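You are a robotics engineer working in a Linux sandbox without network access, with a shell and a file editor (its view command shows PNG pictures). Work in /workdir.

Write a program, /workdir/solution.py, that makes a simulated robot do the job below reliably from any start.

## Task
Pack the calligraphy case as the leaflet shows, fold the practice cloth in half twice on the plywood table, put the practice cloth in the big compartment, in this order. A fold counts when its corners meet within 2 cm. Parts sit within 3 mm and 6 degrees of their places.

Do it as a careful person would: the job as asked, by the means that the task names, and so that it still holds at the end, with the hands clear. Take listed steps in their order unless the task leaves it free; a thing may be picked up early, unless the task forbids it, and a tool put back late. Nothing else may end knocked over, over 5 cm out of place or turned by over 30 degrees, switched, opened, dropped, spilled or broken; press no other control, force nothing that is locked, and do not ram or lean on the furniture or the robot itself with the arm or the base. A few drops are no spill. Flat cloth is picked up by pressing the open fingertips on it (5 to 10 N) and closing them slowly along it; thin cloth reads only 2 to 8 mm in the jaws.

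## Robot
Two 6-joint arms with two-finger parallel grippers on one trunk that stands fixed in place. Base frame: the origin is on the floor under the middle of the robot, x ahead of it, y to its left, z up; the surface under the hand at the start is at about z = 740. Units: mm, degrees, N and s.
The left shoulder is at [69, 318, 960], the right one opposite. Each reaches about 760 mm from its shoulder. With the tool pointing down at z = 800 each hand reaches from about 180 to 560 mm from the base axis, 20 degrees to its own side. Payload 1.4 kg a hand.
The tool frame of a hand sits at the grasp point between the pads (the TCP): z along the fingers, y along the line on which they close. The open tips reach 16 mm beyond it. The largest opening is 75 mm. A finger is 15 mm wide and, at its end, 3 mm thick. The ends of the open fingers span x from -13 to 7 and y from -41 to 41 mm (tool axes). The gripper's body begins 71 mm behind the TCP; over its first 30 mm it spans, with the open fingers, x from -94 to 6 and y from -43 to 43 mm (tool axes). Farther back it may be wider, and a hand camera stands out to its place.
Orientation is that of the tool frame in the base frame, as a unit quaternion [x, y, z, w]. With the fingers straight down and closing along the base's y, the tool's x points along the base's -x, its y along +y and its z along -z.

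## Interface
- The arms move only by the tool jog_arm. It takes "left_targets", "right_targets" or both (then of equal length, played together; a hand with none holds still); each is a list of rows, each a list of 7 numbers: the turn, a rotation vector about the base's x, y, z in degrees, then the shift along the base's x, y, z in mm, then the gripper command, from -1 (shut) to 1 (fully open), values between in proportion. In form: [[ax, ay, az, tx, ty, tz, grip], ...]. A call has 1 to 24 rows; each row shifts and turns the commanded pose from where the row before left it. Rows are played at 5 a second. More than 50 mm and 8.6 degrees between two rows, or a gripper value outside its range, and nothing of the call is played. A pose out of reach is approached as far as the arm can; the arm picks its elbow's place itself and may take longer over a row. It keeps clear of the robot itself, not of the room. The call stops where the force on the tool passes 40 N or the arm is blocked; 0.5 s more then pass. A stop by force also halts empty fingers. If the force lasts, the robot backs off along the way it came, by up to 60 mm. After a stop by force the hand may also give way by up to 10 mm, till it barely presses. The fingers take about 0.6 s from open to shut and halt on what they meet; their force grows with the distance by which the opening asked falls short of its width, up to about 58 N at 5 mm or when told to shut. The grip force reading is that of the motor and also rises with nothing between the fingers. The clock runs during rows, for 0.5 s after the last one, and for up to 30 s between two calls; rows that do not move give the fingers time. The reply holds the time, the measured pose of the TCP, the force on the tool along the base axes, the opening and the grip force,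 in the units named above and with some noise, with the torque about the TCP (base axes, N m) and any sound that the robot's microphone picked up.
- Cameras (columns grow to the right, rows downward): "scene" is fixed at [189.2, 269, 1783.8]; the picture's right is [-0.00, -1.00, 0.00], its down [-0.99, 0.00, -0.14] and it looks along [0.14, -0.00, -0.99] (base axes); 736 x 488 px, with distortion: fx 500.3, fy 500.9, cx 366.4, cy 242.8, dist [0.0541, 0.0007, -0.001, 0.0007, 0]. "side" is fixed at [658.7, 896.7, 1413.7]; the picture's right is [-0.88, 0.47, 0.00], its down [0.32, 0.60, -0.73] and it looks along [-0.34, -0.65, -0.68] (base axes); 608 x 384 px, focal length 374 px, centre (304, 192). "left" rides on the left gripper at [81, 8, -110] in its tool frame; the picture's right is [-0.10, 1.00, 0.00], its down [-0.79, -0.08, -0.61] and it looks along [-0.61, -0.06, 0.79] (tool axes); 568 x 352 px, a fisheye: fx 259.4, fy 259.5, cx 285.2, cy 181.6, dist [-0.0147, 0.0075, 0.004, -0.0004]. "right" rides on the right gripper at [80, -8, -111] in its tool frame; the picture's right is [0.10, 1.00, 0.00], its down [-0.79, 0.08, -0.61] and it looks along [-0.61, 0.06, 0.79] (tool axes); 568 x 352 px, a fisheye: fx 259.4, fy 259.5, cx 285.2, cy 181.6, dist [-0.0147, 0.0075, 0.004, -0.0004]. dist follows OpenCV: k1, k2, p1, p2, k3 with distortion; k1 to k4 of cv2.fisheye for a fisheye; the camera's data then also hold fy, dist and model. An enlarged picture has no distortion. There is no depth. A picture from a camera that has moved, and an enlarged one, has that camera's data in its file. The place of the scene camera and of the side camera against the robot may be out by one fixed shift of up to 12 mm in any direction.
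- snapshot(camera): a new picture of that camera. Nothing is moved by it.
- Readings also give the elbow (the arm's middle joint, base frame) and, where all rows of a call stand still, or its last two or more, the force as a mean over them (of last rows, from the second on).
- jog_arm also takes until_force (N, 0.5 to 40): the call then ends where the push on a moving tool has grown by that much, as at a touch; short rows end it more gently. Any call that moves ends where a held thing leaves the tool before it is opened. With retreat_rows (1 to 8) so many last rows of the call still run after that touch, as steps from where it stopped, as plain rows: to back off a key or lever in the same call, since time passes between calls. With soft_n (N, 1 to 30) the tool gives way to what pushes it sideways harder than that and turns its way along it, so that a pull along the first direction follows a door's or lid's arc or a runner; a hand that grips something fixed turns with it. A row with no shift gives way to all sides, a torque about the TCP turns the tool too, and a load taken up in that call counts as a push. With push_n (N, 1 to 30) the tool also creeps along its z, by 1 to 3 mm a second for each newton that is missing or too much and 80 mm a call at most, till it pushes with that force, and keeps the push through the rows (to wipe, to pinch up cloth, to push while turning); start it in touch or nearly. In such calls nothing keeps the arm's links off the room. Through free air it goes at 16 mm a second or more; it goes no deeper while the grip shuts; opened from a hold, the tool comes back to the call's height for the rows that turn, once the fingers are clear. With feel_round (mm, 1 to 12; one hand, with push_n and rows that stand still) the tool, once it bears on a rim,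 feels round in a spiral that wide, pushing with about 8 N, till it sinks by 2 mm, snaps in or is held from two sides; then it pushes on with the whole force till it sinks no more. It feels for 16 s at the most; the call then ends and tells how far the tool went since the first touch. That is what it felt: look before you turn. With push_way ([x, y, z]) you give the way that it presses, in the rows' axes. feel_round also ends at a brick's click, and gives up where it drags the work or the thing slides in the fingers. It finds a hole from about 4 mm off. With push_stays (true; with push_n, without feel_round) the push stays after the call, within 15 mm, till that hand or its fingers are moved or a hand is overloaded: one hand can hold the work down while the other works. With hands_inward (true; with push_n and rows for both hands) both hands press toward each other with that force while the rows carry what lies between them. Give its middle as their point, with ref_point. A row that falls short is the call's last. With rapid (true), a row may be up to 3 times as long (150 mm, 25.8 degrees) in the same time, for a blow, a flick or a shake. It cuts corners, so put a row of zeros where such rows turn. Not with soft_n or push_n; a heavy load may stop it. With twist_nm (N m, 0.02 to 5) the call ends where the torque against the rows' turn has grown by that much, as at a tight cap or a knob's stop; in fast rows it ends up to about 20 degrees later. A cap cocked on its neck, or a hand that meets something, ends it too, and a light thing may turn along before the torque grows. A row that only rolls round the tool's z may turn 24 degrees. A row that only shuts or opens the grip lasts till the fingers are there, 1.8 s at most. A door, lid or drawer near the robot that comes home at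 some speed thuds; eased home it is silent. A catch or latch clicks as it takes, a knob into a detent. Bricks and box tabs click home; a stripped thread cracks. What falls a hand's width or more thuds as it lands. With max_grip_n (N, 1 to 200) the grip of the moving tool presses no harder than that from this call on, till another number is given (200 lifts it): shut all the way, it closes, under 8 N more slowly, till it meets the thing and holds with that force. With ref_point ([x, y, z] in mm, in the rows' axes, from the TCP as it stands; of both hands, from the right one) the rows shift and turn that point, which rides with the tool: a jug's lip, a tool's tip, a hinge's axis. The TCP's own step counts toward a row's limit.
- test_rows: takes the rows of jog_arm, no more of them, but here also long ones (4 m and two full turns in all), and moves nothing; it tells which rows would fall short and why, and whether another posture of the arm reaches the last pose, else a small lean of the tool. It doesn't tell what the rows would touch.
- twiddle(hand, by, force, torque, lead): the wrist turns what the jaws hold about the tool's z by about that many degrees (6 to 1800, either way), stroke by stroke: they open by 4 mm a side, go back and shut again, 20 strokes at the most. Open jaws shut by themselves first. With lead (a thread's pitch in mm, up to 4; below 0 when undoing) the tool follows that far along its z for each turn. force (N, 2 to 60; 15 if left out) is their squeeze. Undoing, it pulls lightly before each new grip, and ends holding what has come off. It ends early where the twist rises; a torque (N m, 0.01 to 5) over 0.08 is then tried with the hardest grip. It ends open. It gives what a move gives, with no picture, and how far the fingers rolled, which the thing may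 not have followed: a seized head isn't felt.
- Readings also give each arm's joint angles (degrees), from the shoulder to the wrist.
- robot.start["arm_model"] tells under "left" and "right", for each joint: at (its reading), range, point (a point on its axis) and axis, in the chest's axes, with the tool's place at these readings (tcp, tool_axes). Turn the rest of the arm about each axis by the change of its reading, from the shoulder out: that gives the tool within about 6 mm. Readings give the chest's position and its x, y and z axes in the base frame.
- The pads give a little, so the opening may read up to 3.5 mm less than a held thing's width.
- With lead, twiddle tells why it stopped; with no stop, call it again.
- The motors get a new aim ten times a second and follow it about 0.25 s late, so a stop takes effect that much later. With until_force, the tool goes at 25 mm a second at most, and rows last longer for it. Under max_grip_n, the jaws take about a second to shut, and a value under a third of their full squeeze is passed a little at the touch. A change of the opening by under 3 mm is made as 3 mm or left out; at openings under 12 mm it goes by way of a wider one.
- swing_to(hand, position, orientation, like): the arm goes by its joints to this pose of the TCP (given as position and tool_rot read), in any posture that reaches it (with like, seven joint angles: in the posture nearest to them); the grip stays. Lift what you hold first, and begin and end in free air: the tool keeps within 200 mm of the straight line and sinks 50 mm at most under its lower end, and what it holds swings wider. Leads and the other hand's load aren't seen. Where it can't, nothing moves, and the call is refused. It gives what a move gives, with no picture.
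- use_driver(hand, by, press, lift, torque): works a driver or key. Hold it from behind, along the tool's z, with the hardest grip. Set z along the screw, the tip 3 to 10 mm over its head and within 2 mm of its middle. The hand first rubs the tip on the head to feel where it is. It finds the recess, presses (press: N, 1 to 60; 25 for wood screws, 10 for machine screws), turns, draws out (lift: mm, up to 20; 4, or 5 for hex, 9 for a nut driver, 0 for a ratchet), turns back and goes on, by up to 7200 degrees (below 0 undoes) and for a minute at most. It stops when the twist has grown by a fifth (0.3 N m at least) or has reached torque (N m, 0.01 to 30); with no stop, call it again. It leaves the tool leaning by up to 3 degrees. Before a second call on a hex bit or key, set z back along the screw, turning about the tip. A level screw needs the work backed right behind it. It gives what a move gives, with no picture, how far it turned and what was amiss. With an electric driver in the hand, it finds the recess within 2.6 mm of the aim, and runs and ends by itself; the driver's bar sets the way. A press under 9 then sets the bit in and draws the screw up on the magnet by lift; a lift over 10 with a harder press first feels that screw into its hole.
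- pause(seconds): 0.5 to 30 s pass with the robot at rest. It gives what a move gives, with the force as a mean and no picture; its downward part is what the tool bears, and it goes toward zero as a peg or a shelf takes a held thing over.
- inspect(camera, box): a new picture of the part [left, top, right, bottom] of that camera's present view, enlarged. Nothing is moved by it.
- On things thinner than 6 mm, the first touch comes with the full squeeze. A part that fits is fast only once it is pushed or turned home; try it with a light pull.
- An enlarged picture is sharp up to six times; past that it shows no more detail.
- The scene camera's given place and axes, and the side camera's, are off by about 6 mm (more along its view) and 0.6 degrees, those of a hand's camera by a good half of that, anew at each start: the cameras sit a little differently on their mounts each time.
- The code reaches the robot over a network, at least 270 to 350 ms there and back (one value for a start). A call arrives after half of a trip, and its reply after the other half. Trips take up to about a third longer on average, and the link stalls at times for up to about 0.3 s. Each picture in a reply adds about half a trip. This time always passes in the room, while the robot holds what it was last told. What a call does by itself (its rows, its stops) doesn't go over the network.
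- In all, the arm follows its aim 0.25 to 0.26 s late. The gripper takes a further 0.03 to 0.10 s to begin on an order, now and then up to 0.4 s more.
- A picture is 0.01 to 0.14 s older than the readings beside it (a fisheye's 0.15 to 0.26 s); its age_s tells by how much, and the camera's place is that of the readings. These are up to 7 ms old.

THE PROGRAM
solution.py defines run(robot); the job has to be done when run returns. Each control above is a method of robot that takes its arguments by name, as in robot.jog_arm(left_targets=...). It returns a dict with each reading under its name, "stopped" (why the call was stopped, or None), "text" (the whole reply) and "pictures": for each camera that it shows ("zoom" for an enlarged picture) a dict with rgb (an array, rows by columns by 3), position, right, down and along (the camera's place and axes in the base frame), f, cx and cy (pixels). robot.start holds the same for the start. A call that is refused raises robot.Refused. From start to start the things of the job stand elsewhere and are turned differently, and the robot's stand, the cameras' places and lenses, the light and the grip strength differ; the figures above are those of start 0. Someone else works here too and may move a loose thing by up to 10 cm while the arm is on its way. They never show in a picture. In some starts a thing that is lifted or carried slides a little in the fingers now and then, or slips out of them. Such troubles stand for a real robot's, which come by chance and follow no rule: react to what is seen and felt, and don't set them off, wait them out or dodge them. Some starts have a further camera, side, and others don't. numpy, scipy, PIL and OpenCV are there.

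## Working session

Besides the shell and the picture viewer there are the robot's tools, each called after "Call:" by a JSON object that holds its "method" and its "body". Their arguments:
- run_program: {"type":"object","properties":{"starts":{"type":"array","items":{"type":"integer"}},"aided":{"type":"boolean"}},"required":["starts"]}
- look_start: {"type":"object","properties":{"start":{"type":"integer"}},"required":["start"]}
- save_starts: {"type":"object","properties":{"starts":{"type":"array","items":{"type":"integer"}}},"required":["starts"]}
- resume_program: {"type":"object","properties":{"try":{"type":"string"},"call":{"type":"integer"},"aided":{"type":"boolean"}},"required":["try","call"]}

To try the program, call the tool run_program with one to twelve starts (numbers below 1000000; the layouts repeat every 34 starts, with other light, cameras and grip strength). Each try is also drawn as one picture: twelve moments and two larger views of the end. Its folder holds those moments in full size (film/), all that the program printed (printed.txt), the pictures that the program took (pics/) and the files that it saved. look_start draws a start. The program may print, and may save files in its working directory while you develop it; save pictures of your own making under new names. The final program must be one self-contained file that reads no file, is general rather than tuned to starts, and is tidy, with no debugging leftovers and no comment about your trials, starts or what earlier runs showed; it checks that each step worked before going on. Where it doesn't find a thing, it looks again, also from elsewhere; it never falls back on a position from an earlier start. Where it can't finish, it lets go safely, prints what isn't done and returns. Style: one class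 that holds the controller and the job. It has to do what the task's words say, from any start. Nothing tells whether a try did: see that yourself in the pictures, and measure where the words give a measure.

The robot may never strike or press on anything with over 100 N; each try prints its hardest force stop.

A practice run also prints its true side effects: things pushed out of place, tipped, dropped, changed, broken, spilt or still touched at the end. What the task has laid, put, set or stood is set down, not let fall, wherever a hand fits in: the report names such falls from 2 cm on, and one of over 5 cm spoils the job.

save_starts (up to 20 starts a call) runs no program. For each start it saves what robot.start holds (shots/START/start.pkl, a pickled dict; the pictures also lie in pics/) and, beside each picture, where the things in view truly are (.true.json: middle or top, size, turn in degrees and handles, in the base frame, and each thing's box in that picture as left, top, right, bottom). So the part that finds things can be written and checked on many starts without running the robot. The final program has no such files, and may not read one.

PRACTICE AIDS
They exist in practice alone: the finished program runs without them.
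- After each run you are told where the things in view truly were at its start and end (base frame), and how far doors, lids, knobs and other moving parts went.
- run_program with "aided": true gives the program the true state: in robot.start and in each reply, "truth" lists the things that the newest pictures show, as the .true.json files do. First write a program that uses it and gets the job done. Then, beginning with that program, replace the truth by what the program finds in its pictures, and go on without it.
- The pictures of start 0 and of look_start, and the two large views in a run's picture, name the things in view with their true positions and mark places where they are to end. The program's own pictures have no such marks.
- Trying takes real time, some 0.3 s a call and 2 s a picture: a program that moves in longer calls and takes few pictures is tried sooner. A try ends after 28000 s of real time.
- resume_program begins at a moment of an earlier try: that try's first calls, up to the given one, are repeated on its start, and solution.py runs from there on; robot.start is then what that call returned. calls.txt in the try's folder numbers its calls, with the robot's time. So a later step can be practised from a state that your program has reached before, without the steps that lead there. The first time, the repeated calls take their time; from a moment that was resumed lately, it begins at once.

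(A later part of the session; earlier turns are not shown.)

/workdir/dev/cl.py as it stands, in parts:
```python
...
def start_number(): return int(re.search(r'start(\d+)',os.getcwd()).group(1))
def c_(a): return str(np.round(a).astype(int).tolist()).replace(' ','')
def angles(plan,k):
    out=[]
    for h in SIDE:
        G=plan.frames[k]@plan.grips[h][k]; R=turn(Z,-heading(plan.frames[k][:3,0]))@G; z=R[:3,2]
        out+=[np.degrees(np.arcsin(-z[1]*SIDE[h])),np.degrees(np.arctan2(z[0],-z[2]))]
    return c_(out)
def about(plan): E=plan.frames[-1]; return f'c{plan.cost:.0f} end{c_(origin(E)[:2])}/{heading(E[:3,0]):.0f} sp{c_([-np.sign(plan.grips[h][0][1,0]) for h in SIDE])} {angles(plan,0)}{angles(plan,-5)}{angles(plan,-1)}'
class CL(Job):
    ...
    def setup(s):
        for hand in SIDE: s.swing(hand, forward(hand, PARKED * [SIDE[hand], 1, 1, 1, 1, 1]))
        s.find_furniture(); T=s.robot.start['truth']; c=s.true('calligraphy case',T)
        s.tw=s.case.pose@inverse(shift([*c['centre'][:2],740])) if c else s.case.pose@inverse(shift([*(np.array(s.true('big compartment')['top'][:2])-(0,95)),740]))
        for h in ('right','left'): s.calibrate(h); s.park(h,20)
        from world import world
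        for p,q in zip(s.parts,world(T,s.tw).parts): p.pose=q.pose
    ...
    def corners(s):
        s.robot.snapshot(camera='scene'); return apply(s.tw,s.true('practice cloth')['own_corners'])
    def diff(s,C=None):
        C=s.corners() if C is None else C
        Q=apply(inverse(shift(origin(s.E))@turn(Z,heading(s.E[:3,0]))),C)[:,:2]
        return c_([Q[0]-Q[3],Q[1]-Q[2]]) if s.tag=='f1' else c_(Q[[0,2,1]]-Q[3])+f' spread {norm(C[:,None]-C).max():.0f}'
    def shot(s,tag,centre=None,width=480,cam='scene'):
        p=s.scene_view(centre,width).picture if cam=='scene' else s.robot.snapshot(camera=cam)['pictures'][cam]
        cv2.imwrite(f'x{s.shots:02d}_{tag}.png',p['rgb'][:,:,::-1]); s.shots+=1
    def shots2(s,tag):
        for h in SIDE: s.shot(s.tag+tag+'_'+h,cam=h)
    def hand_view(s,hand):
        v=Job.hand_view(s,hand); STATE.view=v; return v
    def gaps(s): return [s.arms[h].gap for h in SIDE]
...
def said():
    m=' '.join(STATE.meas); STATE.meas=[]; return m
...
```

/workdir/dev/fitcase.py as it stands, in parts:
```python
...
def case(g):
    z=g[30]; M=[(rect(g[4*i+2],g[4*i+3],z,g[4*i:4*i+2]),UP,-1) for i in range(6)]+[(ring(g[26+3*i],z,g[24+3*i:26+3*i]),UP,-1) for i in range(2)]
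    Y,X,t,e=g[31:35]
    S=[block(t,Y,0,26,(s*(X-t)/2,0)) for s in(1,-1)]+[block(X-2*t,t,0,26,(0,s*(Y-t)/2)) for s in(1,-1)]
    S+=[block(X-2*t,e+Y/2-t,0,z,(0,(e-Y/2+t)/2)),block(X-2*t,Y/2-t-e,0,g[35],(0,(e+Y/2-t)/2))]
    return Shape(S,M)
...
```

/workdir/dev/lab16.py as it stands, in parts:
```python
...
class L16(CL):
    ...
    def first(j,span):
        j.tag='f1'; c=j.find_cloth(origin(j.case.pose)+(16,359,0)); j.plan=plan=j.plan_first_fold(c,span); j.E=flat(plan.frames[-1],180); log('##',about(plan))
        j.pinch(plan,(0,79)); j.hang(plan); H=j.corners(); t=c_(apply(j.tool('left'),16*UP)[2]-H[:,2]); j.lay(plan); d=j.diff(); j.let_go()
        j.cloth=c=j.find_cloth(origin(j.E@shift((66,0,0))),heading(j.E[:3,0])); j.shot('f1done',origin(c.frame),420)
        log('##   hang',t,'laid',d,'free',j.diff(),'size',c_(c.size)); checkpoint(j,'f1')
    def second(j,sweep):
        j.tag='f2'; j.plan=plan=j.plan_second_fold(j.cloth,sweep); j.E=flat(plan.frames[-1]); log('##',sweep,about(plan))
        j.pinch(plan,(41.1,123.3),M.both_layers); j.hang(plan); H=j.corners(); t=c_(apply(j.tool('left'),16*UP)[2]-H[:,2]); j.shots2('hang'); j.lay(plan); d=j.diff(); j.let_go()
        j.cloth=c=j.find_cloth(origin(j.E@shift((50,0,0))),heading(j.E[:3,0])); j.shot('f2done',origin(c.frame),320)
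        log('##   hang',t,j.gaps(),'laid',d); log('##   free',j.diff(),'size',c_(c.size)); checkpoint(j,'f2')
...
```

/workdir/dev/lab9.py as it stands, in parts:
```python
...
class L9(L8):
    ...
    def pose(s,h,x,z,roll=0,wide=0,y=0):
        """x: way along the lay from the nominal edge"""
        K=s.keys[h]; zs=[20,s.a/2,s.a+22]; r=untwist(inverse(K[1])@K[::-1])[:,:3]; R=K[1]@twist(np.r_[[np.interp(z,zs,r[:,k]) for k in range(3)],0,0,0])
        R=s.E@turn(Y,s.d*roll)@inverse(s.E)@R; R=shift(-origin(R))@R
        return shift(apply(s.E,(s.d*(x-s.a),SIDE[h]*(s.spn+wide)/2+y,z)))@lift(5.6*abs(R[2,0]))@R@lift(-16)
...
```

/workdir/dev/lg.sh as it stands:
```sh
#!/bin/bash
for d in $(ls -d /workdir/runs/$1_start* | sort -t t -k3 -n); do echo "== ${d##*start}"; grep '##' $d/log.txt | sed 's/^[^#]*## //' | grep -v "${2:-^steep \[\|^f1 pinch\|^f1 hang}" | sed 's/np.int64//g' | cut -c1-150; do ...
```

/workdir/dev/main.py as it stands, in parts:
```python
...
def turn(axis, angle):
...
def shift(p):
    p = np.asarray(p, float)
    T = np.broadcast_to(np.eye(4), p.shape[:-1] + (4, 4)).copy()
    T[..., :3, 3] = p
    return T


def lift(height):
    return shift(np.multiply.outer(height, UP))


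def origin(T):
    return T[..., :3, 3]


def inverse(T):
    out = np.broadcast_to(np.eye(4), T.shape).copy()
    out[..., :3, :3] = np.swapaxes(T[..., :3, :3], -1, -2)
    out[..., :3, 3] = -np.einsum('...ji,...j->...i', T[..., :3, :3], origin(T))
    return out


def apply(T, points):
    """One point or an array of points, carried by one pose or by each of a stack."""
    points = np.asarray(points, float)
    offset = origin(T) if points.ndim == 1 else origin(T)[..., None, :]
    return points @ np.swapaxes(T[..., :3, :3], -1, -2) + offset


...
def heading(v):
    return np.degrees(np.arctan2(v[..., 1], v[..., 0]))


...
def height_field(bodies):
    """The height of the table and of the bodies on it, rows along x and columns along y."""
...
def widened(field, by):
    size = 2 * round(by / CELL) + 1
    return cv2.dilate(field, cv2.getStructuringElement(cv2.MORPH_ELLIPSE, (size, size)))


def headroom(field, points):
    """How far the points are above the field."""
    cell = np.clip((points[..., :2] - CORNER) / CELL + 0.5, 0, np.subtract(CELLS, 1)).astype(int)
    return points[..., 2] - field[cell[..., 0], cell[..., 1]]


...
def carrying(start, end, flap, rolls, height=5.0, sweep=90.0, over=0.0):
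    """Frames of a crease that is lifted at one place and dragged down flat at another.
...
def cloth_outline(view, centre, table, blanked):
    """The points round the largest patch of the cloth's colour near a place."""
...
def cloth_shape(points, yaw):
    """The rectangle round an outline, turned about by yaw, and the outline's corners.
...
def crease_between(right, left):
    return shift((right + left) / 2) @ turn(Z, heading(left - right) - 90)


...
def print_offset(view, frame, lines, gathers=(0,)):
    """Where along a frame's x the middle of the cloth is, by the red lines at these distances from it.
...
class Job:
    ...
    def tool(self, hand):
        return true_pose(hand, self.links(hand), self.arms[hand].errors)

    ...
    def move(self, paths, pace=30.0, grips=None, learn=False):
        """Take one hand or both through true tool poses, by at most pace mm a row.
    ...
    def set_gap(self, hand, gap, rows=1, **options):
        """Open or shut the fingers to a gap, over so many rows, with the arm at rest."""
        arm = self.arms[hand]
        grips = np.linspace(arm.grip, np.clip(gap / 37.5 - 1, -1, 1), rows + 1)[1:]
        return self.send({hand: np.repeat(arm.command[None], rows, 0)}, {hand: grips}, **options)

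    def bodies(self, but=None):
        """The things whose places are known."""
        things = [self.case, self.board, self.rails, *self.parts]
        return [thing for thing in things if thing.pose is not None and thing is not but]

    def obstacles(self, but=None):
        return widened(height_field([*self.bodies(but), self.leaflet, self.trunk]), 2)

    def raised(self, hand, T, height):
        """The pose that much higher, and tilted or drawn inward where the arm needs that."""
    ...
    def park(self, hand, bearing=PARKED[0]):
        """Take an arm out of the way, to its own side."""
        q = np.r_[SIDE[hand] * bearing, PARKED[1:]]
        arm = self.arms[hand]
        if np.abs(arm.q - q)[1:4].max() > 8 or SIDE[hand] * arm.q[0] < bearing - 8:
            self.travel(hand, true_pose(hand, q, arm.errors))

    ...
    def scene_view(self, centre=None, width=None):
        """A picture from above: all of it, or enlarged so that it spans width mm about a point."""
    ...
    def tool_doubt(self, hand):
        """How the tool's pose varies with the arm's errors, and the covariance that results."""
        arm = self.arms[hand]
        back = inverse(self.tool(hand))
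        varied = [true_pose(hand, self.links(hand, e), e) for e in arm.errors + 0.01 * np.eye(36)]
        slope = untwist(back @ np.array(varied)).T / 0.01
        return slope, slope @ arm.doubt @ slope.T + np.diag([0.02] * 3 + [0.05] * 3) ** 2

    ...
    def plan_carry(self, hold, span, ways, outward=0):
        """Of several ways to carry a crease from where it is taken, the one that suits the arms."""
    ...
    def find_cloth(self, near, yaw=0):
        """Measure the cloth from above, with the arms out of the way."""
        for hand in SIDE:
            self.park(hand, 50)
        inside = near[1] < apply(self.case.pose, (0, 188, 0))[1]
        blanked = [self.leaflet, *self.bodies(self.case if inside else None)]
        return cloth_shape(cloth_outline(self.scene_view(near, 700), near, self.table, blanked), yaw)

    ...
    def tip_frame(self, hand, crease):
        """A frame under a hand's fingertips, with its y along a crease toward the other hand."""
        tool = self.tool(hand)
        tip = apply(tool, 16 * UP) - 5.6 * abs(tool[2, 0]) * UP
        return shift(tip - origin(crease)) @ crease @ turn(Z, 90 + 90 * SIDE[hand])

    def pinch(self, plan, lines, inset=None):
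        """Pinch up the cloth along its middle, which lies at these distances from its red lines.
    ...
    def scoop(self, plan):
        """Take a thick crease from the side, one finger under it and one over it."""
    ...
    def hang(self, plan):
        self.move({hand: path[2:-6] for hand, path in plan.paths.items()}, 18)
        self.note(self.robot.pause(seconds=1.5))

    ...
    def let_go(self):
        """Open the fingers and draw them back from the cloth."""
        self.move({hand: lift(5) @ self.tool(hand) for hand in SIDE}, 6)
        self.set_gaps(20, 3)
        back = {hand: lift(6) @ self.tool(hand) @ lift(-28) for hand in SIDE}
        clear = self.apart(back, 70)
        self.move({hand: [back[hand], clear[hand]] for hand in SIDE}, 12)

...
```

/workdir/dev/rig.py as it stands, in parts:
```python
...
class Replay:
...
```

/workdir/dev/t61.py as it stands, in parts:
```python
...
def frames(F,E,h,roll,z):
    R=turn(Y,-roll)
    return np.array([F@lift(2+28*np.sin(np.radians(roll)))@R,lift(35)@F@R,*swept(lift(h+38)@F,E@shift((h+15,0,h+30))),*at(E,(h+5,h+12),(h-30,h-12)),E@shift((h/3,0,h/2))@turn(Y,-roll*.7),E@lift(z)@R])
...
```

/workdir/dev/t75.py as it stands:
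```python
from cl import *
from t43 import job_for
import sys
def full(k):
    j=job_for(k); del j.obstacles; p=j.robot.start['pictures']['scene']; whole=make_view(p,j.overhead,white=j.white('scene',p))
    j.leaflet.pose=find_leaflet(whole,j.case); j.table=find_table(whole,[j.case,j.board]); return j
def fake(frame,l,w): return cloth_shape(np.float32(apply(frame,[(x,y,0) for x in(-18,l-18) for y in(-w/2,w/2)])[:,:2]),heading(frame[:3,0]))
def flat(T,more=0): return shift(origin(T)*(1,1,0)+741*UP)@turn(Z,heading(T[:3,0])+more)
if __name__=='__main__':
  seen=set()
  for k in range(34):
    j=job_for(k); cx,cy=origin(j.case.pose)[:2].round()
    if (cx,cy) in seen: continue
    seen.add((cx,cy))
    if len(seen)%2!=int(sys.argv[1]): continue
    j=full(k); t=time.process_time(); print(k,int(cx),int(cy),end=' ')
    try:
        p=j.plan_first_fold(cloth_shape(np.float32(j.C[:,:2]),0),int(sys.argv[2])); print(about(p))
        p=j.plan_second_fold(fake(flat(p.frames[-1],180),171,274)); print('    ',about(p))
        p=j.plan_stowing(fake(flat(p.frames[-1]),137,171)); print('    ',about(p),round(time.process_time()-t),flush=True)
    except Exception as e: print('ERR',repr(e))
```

View /workdir/view/a.png

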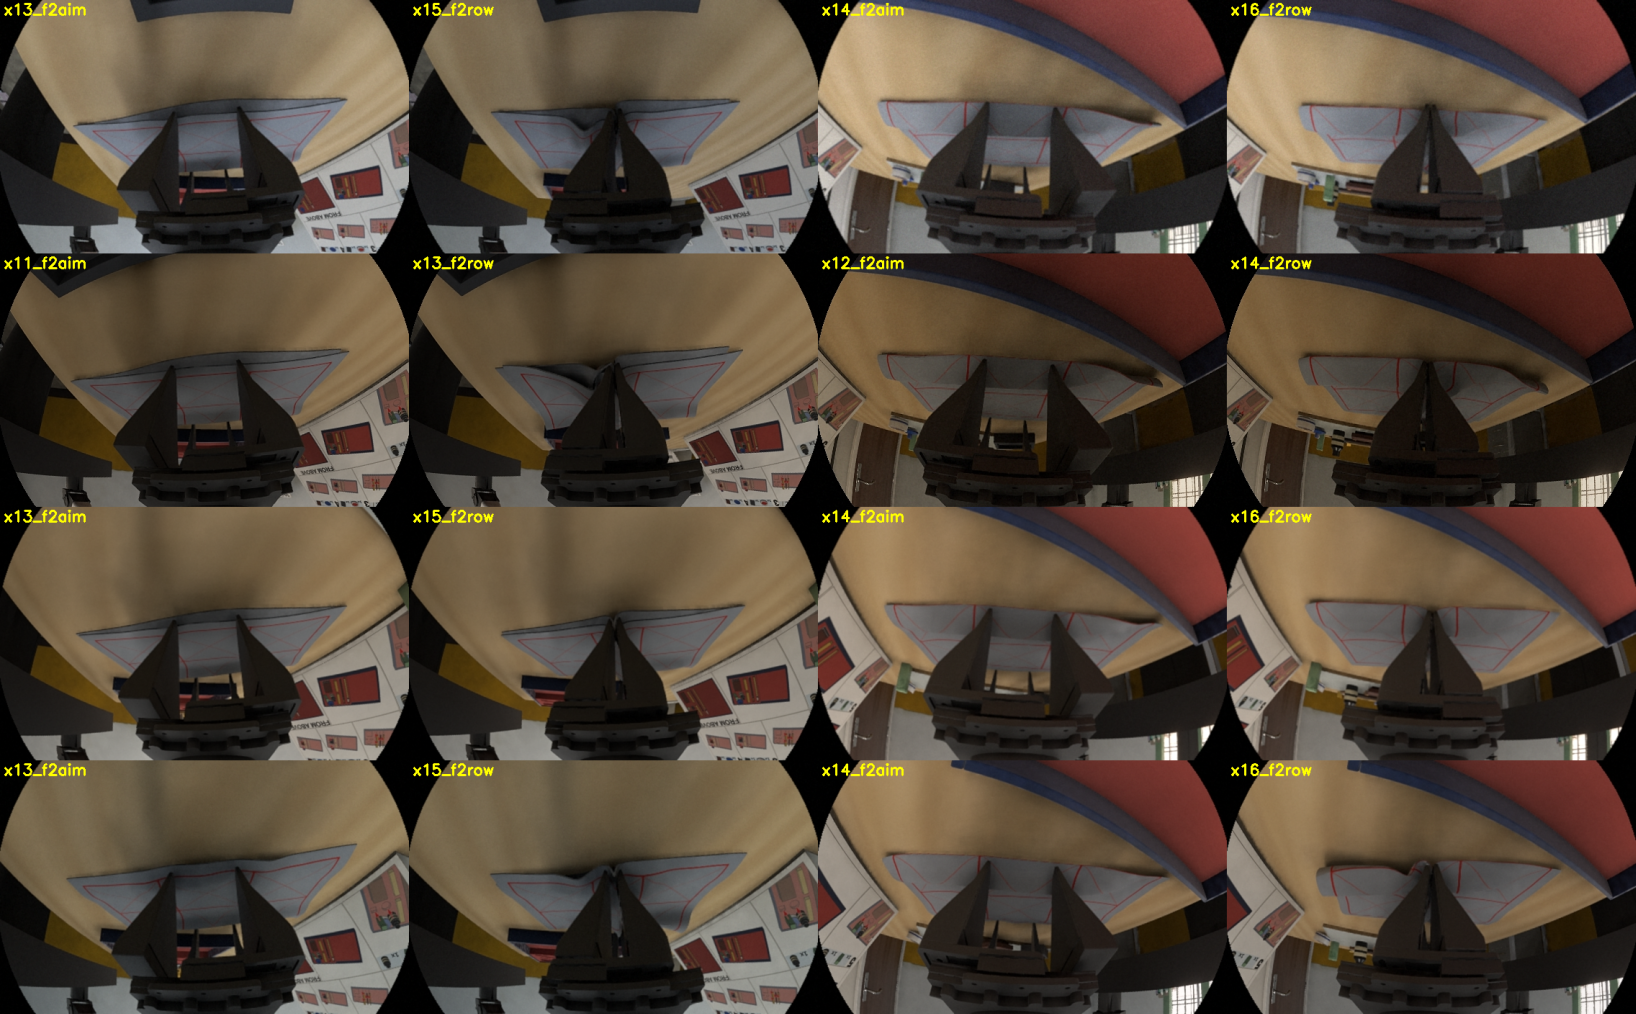

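```bash
cd /workdir; for s in 2 146 111 75 186 243 40; do grep -h 'f2 aim' runs/038_start$s/log.txt | sed 's/.*aim//' | awk -v s=$s '{print s,NF/4,$(NF-3),$(NF-2),$(NF-1),$NF}'; done
cat > dev/crop.py <<'E'
import sys,glob,cv2,numpy as np,os
cols=int(sys.argv[1]); x0,y0,x1,y1=map(int,sys.argv[2].split(',')); sc=float(sys.argv[3]); ims=[]
for f in sys.argv[4:]:
    im=cv2.imread(f)[y0:y1,x0:x1]; im=cv2.resize(im,None,fx=sc,fy=sc,interpolation=cv2.INTER_CUBIC); im=np.uint8(np.clip(im*(215./np.percentile(im,99)),0,255))
    cv2.putText(im,f.split('start')[1][:-4],(3,14),0,.5,(0,255,255),1); ims.append(im)
while len(ims)%cols: ims.append(0*ims[0])
cv2.imwrite('/workdir/view/a.png',np.vstack([np.hstack(ims[i:i+cols]) for i in range(0,len(ims),cols)]))
E
for s in 2 146 111 75 186 243; do a=$(ls runs/038_start$s/x*f2aim.png | tail -2); r=$(ls runs/038_start$s/x*f2row.png); echo $a $r | awk '{print $1,$3}'; done > /tmp/l; python dev/crop.py 4 190,115,390,215 2 $(cat /tmp/l)
```

```text
2 4 x0.0(0.05) e-13.5/2.3 x7.5(0.17) e-5.0/3.3
146 3 x0.5(0.08) e-14.0/0.8 x0.0(0.24) e-7.5/27.8
111 4 x0.5(0.07) e-12.0/2.8 x1.5(0.16) e-8.0/25.8
75 4 x-0.5(0.18) e-12.5/2.3 x1.0(0.19) e-9.0/34.8
186 4 x-1.0(0.06) e-12.0/2.8 x12.5(0.01) e-30.0/-6.2
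243 4 x-0.5(0.13) e-7.5/1.8 x-5.0(0.18) e-11.0/-1.2
40 4 x0.5(0.33) e-12.5/-10.7 x-7.0(0.18) e-9.0/25.3
```

View /workdir/view/a.png

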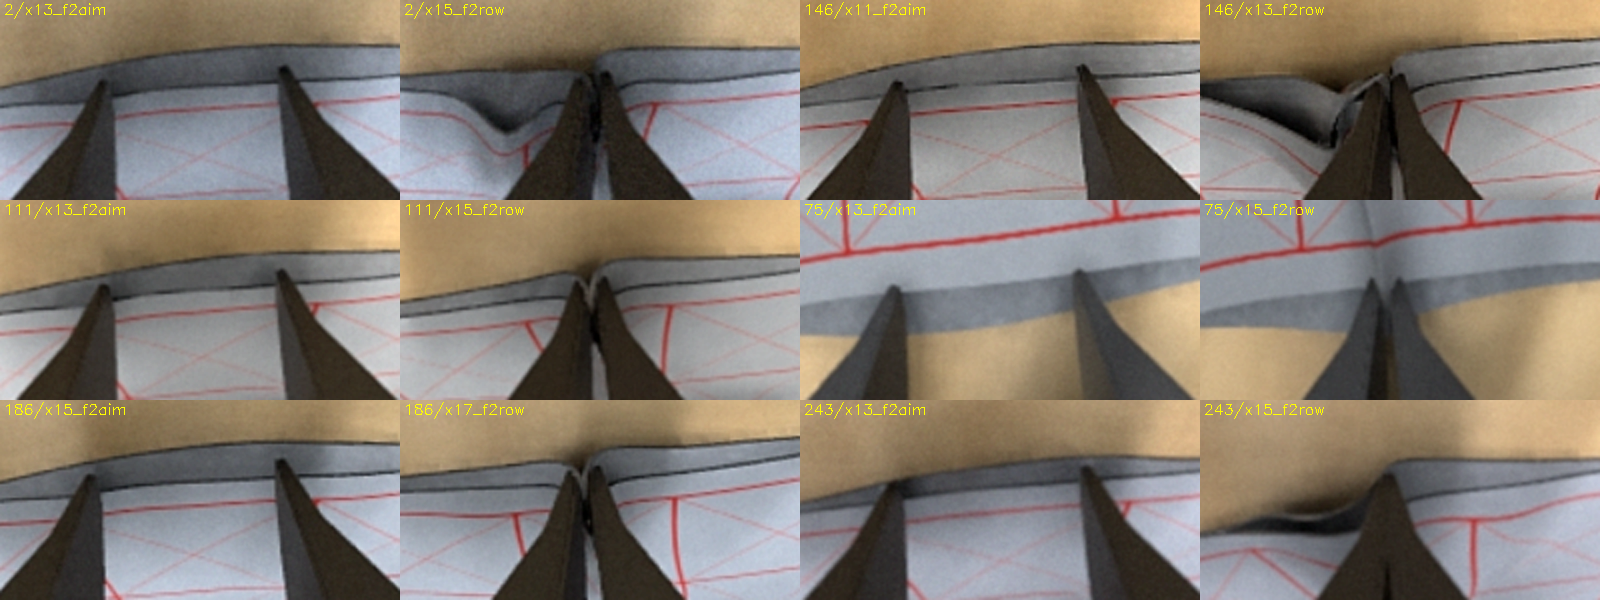

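```bash
cd /workdir; cat > dev/t79.py <<'E'
from lab16 import *
import sys,lab16,cl
d=sys.argv[1]; os.chdir(d); cv2.imwrite=lambda *a:None; lab16.checkpoint=lambda *a:None; lab16.log=lambda *a:None; STATE.f=open('/dev/null','w')
class R(L16):
    def rub(j,gap):
        def roll(): return [round(float(np.degrees(j.tool(h)[2,1])),2) for h in SIDE]
        def z(): return [round(float(j.tip_frame(h,np.eye(4))[2,3]-740),1) for h in SIDE]
        a=roll(); z0=z(); sd=[round(float(np.sqrt(j.tool_doubt(h)[1][0,0]+j.tool_doubt(h)[1][2,2]*.2)),2) for h in SIDE]; T={h:j.tool(h) for h in SIDE}; L16.rub(j,gap)
        print(d[-3:],j.tag,'roll',a,'->',roll(),'sd',sd,'z',z0,z(),'slid',[round(float(apply(inverse(T[h])@j.tool(h),16*UP)[1]),1) for h in SIDE],j.gaps())
j=R(Replay('.')); STATE.job=j; n=start_number()//34%8
try: j.setup(); j.first((220,238)[n%2]); j.second((90,40)[n//2%2])
except (Done,RuntimeError) as e: print('done',e)
E
ls -d /workdir/runs/038_* | xargs -P2 -n1 python dev/t79.py
```

```text
111 f1 roll [-0.05, 0.23] -> [-0.29, -0.2] sd [0.43, 0.38] z [2.2, 2.5] [2.1, 2.5] slid [1.3, -1.0] [2.4, 2.4]
111 f2 roll [0.27, 0.37] -> [0.29, -0.19] sd [0.36, 0.37] z [1.5, 2.7] [1.6, 2.7] slid [-0.7, -2.3] [3.4, 2.0]
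146 f1 roll [-0.28, 0.02] -> [-0.19, 0.34] sd [0.4, 0.36] z [1.9, 1.0] [1.8, 0.5] slid [1.1, 2.8] [2.2, 1.9]
146 f2 roll [-0.28, 0.11] -> [-0.26, 0.67] sd [0.39, 0.34] z [0.6, 0.4] [0.4, -0.0] slid [1.4, 4.1] [2.6, 1.6]
186 f1 roll [-0.71, -0.77] -> [-0.26, -0.44] sd [0.4, 0.37] z [2.0, 0.8] [1.3, 0.1] slid [1.5, 1.8] [2.5, 2.2]
186 f2 roll [-0.14, -0.33] -> [-0.2, 1.73] sd [0.39, 0.34] z [1.2, 18.7] [1.0, 10.5] slid [0.1, 10.2] [3.2, 0.0]
rt2 f1 roll [-0.43, -0.32] -> [0.31, 0.1] sd [0.39, 0.39] z [0.8, 2.5] [0.3, 2.1] slid [5.9, 2.8] [4.0, 4.8]
rt2 f2 roll [-0.47, 0.56] -> [-0.35, 2.74] sd [0.42, 0.37] z [0.9, 1.6] [0.6, 0.8] slid [-0.2, 10.0] [4.0, 2.0]
233 f1 roll [0.1, 0.42] -> [-0.23, 1.02] sd [0.38, 0.4] z [1.8, -0.2] [1.8, -0.8] slid [0.4, 3.1] [2.2, 5.1]
done a pose is out of the right arm's reach
243 f1 roll [-0.16, 0.07] -> [0.05, -0.03] sd [0.35, 0.34] z [1.2, 0.6] [0.8, 0.4] slid [2.5, -0.6] [2.3, 2.3]
243 f2 roll [0.01, -0.46] -> [1.73, 0.2] sd [0.38, 0.33] z [0.8, 1.0] [0.6, 0.3] slid [8.4, 2.8] [0.0, 1.7]
t40 f1 roll [0.34, -0.03] -> [0.15, 0.61] sd [0.41, 0.38] z [2.0, 1.3] [1.8, 1.2] slid [-1.0, 2.8] [2.2, 2.2]
t40 f2 roll [-0.06, -0.05] -> [0.22, 0.84] sd [0.39, 0.34] z [2.6, 1.3] [2.5, 0.7] slid [2.8, 4.8] [7.5, 3.1]
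t75 f1 roll [0.14, -0.09] -> [0.26, 0.63] sd [0.39, 0.37] z [2.2, 1.1] [2.0, 0.7] slid [-0.3, 2.7] [2.2, 4.9]
t75 f2 roll [0.2, 0.34] -> [0.22, 0.66] sd [0.39, 0.35] z [1.3, -0.8] [1.3, -1.4] slid [-0.3, 0.6] [3.0, 1.6]
```

```bash
cd /workdir; for s in 146 75 233; do a=$(ls runs/038_start$s/x*f1aim.png | tail -2); r=$(ls runs/038_start$s/x*f1row.png); echo $a $r | awk '{print $1,$3,$2,$4}'; done > /tmp/l; python dev/crop.py 4 85,0,485,260 1 $(cat /tmp/l)
```

```text
(no output)
```

View /workdir/view/a.png

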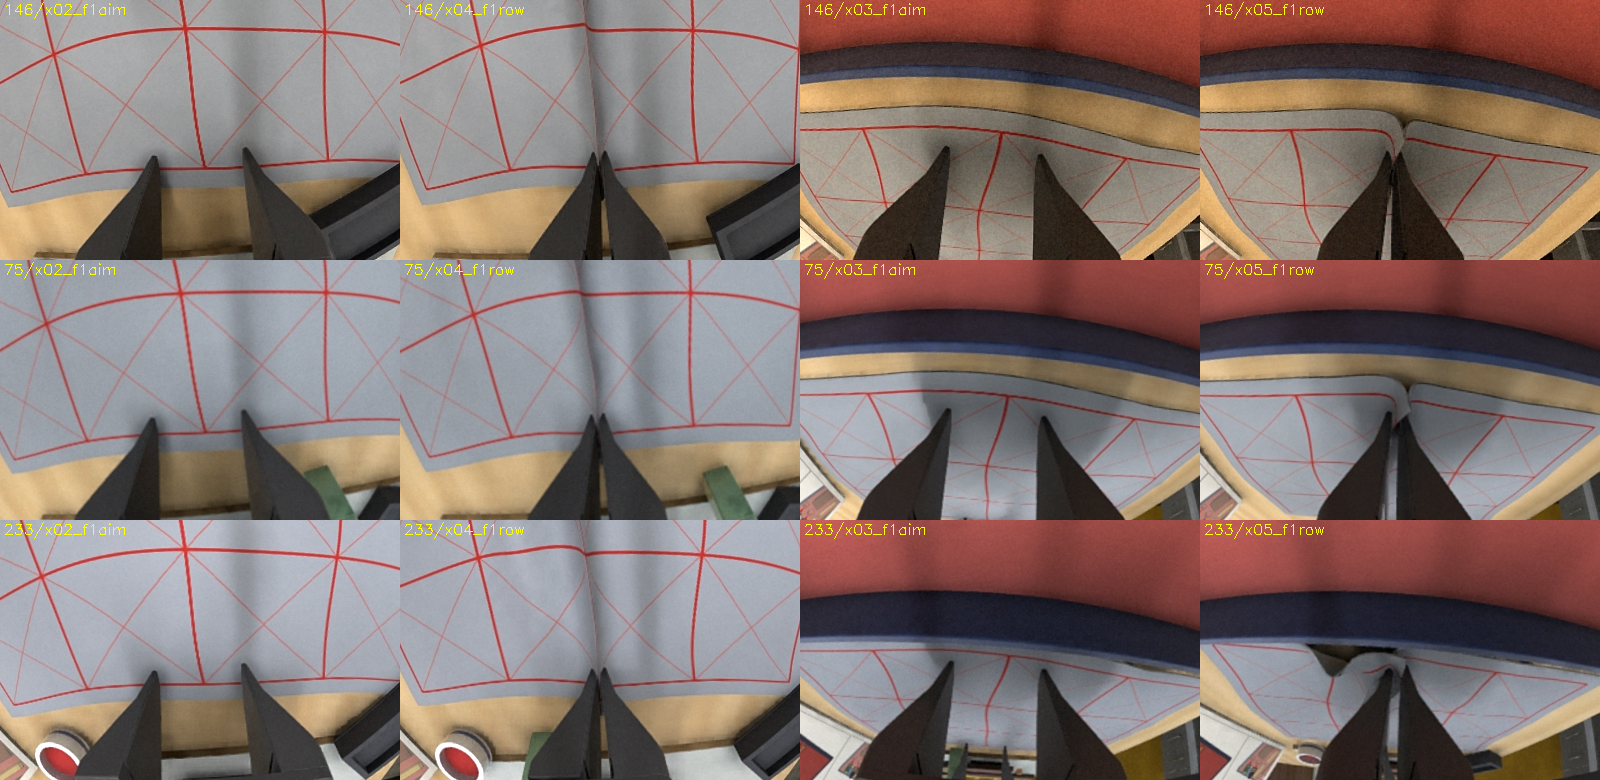

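```bash
cd /workdir
cat > dev/t80.py <<'E'
from t75 import *
out=[]
for k in range(34):
    j=full(k); cx,cy=origin(j.case.pose)[:2].round(); f=j.obstacles()
    for p in j.parts: pass
    xs=np.arange(cx,cx+400,2.); r=[]
    for y in (60,220,360,500):
        h=headroom(widened(height_field([j.leaflet]),1),np.c_[xs,0*xs+cy+y,0*xs+745]); r.append(int(xs[np.argmax(h<0)]) if (h<0).any() else 0)
    out.append((int(cx),int(cy),k,r))
for o in sorted(out): print(*o,end=' | ')
E
cd dev; python t80.py
```

```text
348 -290 9 [0, 554, 550, 544] | 348 -290 18 [620, 568, 522, 0] | 348 -240 11 [0, 574, 560, 546] | 348 -240 17 [598, 546, 556, 0] | 348 -240 23 [0, 582, 592, 602] | 348 -240 25 [558, 570, 580, 0] | 348 -240 28 [566, 554, 544, 0] | 348 -190 6 [594, 578, 564, 0] | 348 -190 19 [568, 550, 536, 0] | 348 -140 22 [550, 574, 592, 0] | 348 -90 7 [484, 512, 536, 0] | 398 -290 1 [0, 604, 620, 634] | 398 -240 21 [0, 644, 648, 654] | 398 -190 2 [0, 652, 642, 632] | 398 -190 3 [0, 658, 644, 628] | 398 -190 4 [0, 646, 626, 606] | 398 -190 8 [0, 630, 644, 658] | 398 -190 14 [0, 598, 608, 618] | 398 -190 20 [760, 586, 602, 616] | 398 -190 26 [698, 640, 588, 0] | 398 -190 27 [704, 618, 646, 676] | 398 -190 33 [682, 624, 572, 0] | 398 -140 0 [0, 640, 640, 640] | 398 -140 13 [0, 604, 604, 604] | 398 -140 15 [600, 610, 620, 0] | 398 -140 30 [0, 652, 642, 632] | 398 -90 29 [0, 646, 626, 606] | 448 -240 32 [0, 646, 656, 666] | 448 -190 10 [0, 676, 666, 656] | 448 -190 12 [682, 666, 652, 0] | 448 -190 24 [654, 670, 684, 0] | 448 -140 5 [678, 666, 656, 0] | 448 -140 31 [662, 658, 652, 0] | 498 -190 16 [0, 744, 744, 744] | 
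```

```bash
cd /workdir; cat > dev/lab17.py <<'E'
from cl import *
def flat(T,more=0): return shift(origin(T)*(1,1,0)+741*UP)@turn(Z,heading(T[:3,0])+more)
class L17(CL):
    only={}
    def postures(j,hand,end,spin,field,last,outward):
        r=Job.postures(j,hand,end,spin,field,last,outward)
        if j.only.get(hand,spin)!=spin: r.costs=r.costs+np.inf
        return r
    def rub(j,gap):
        Job.rub(j,gap); a=said()
        for h in SIDE:
            v=j.hand_view(h); M.print_offset(v,j.tip_frame(h,j.plan.frames[0]),(79,158),np.arange(10,40,1.))
        log('##   row',said(),j.gaps())
    def plan1(j,c,span,xs):
        hold=crease_between(*c.corners.mean(0)); cx,cy=origin(j.case.pose)[:2]; j.only={'left':90}
        plan=j.plan_carry(hold,span,[carrying(hold,shift((xs,cy+364,741)),151,(0,40))]); j.only={}; return plan
    def plan_flip(j,E,span,roll,first):
        field=np.maximum(j.obstacles(),widened(height_field([j.trunk]),12)); P=[]; A=[]; last=first
        for th in (10,30,50,70,90,110,130,150,170,180):
            r=span/2-10*np.sin(np.radians(th)); F=E@lift(9)@turn(Y,-roll)@turn(Z,-th)@shift((0,r,0))
            if th>150: F=E@lift(9)@turn(Y,-roll)@turn(Z,-th)@shift((0,r,0))
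            o=j.postures('left',F,90,field,last,0); k=o.costs.argmin(); last=o.angles[k]; P.append(o.poses[k]); A.append(last)
        log('##   flip',c_(A)); return P
    def first(j,span,xs):
        j.tag='f1'; c=j.find_cloth(origin(j.case.pose)+(16,359,0)); j.plan=plan=j.plan1(c,span,xs); j.E=flat(plan.frames[-1]); log('##',about(plan))
        j.pinch(plan,(0,79)); j.hang(plan); H=j.corners(); t=c_(apply(j.tool('left'),16*UP)[2]-H[:,2]); j.lay(plan); log('##   hang',t,'laid',j.diff()); j.span=span
    def off(j,hand):
        j.move({hand:lift(5)@j.tool(hand)},6); j.set_gap(hand,20,3); back=lift(6)@j.tool(hand)@lift(-28); j.move({hand:[back,j.raised(hand,back,70)]},12)
    def flip(j,roll):
        j.tag='f2'; j.off('right'); j.park('right',20); j.shot('f1done',origin(j.E)+(70,0,0),460)
        P=j.plan_flip(j.E,j.span,roll,(0,0)); j.move({'left':P[:5]},12); j.shot('flipmid',origin(j.E)+(70,0,0),460); j.move({'left':P[5:-1]},12); j.move({'left':P[-1]},5); j.shot('flipend',cam='left'); j.off('left')
        for h in SIDE: j.park(h,50)
        j.shot('flipped',origin(j.E)+(70,-40,0),400); log('##   flipped',j.diff())
    def spine(j,S,end,span,sweep,over=0,roll=32):
        hold=S@shift((-5,0,2))@turn(Y,-roll)@shift((29,0,0)); start=shift((origin(hold)-origin(S))*(1,1,0))@S
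        way=carrying(start,end,156,(roll,46),7,sweep,over); way[0]=lift(25)@hold
        return j.plan_carry(hold,span,[way])
    def carry2(j,plan,tag):
        j.E=flat(plan.frames[-1]); log('##',tag,about(plan)); j.scoop(plan); g=j.gaps(); j.shots2('scoop'); j.hang(plan); H=j.corners(); t=c_(apply(j.tool('left'),16*UP)[2]-H[:,2]); d=j.diff(H)
        j.lay(plan); j.let_go()
        j.cloth=c=j.find_cloth(origin(j.E@shift((70,0,0))),heading(j.E[:3,0])); j.shot(tag+'done',origin(c.frame),340)
        log('##  ',g,'hang',t,d); log('##   free',j.diff(),'size',c_(c.size))
    def spine_frame(j,c): return c.frame@shift((-c.size[0]/2,0,0))
    def second(j,xs,span=108,roll=32):
        cx,cy=origin(j.case.pose)[:2]; E=j.E
        pts=cloth_outline(j.scene_view(origin(E),700),origin(E),j.table,[j.leaflet,*j.bodies()]); Q=apply(inverse(E),np.c_[pts,0*pts[:,0]+741])
        near=[Q[np.abs(Q[:,1]-y)<10,0].min() for y in (-120,-20)]; S=E@crease_between(np.array([near[0],-120,0]),np.array([near[1],-20,0]))@shift((0,2,0)); log('##   spine',c_(near))
        j.carry2(j.spine(S,shift((xs,cy+330,741)),span,90,roll=roll),'f2')
    def stow(j,span=108,roll=32):
        j.tag='s'; j.carry2(j.spine(j.spine_frame(j.cloth),j.case.pose@shift((-75,95,5)),span,60,12,roll),'s')
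E
cat > dev/t81.py <<'E'
from lab17 import *
from t75 import full
for k in (3,7,9,16):
  j=full(k); j.__class__=L17; cx,cy=origin(j.case.pose)[:2]
  for xs in (300,330,360):
    try:
        p=j.plan1(cloth_shape(np.float32(j.C[:,:2]),0),220,max(xs,cx-130)); print(k,about(p)); E=flat(p.frames[-1])
        j.plan_flip(E,220,40,(0,0))
        p=j.spine(E@shift((-18,-68,0)),shift((max(350,cx-130),cy+330,741)),108,90); print('   ',about(p))
    except Exception as e: print(k,xs,repr(e))
  try:
    p=j.spine(shift((max(332,cx-148),cy+330,741)),j.case.pose@shift((-75,95,5)),108,60,12); print(' stow',about(p))
  except Exception as e: print(k,repr(e))
E
cd dev; python t81.py | sed 's/\[  0     0\]//'
```

```text
3 c29 end[300,174]/0 sp[1,1] [10,0,15,0][5,40,20,40][20,30,10,25]
 ##   flip [[-5,15],[-5,5],[-5,0],[-5,0],[-5,0],[-5,0],[-5,0],[-5,0],[-5,0],[-5,-10]]
3 300 RuntimeError('the arms cannot both reach the cloth')
3 c20 end[330,174]/0 sp[1,1] [10,0,15,0][5,40,20,40][10,30,15,40]
 ##   flip [[0,10],[0,5],[0,0],[0,0],[0,0],[0,0],[0,0],[0,0],[0,0],[0,0]]
    c132 end[350,140]/0 sp[-1,1] [25,32,45,32][30,41,40,46][35,31,35,41]
3 c18 end[360,174]/0 sp[1,1] [10,0,15,0][5,40,20,40][5,35,20,40]
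 ##   flip [[0,5],[0,0],[0,0],[0,0],[0,0],[0,0],[0,0],[0,0],[0,0],[0,0]]
    c122 end[350,140]/0 sp[-1,1] [35,32,35,32][35,46,35,46][40,31,30,41]
 stow c154 end[323,-95]/0 sp[-1,1] [45,32,25,32][40,41,30,46][35,21,35,26]
7 c32 end[300,274]/0 sp[1,1] [5,0,20,0][5,40,20,40][5,30,20,25]
 ##   flip [[-5,0],[-5,0],[-5,0],[-5,0],[-5,0],[-5,0],[-5,0],[-5,0],[-5,0],[-5,-10]]
7 300 RuntimeError('the arms cannot both reach the cloth')
7 c29 end[330,274]/0 sp[1,1] [5,0,20,0][5,40,20,45][10,35,15,40]
 ##   flip [[0,0],[0,0],[0,0],[0,0],[0,0],[0,0],[0,0],[0,0],[0,0],[-5,0]]
    c133 end[350,240]/0 sp[-1,1] [40,32,30,32][30,46,40,51][30,31,40,36]
7 c32 end[360,274]/0 sp[1,1] [5,0,20,0][5,40,20,45][5,35,20,40]
 ##   flip [[0,0],[0,0],[0,0],[0,0],[0,0],[0,0],[0,0],[0,0],[0,0],[-5,0]]
    c124 end[350,240]/0 sp[-1,1] [35,32,35,32][30,46,40,51][30,31,40,36]
 stow c168 end[273,5]/0 sp[-1,1] [30,32,40,32][30,41,40,46][35,16,35,16]
9 c33 end[300,74]/0 sp[1,1] [10,0,15,0][10,40,15,40][10,20,15,25]
 ##   flip [[0,10],[0,5],[0,0],[0,0],[0,0],[0,0],[0,0],[0,0],[0,0],[0,-10]]
9 300 RuntimeError('the arms cannot both reach the cloth')
9 c20 end[330,74]/0 sp[1,1] [10,0,15,0][10,40,15,40][10,25,10,40]
 ##   flip [[0,5],[0,0],[0,0],[0,0],[0,0],[0,0],[0,0],[0,0],[0,0],[-5,0]]
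    c116 end[350,40]/0 sp[-1,1] [35,32,35,32][35,46,35,46][35,41,35,41]
9 c16 end[360,74]/0 sp[1,1] [10,0,15,0][10,40,15,40][10,35,15,40]
 ##   flip [[0,0],[0,0],[0,0],[0,0],[0,0],[0,0],[0,0],[0,0],[0,0],[-5,0]]
    c116 end[350,40]/0 sp[-1,1] [35,32,35,32][35,46,35,46][35,41,35,41]
 stow c173 end[273,-195]/0 sp[-1,1] [35,32,35,32][35,46,35,46][35,16,35,16]
16 c29 end[368,174]/0 sp[1,1] [0,0,30,0][5,40,20,40][10,40,15,40]
 ##   flip [[0,0],[0,0],[0,0],[0,0],[0,0],[0,0],[0,0],[0,0],[0,0],[0,0]]
    c119 end[368,140]/0 sp[-1,1] [35,32,35,32][35,46,35,46][40,36,30,41]
16 c29 end[368,174]/0 sp[1,1] [0,0,30,0][5,40,20,40][10,40,15,40]
 ##   flip [[0,0],[0,0],[0,0],[0,0],[0,0],[0,0],[0,0],[0,0],[0,0],[0,0]]
    c119 end[368,140]/0 sp[-1,1] [35,32,35,32][35,46,35,46][40,36,30,41]
16 c29 end[368,174]/0 sp[1,1] [0,0,30,0][5,40,20,40][10,40,15,40]
 ##   flip [[0,0],[0,0],[0,0],[0,0],[0,0],[0,0],[0,0],[0,0],[0,0],[0,0]]
    c119 end[368,140]/0 sp[-1,1] [35,32,35,32][35,46,35,46][40,36,30,41]
 stow c154 end[423,-95]/0 sp[-1,1] [35,32,35,32][35,46,35,46][35,21,35,26]
```

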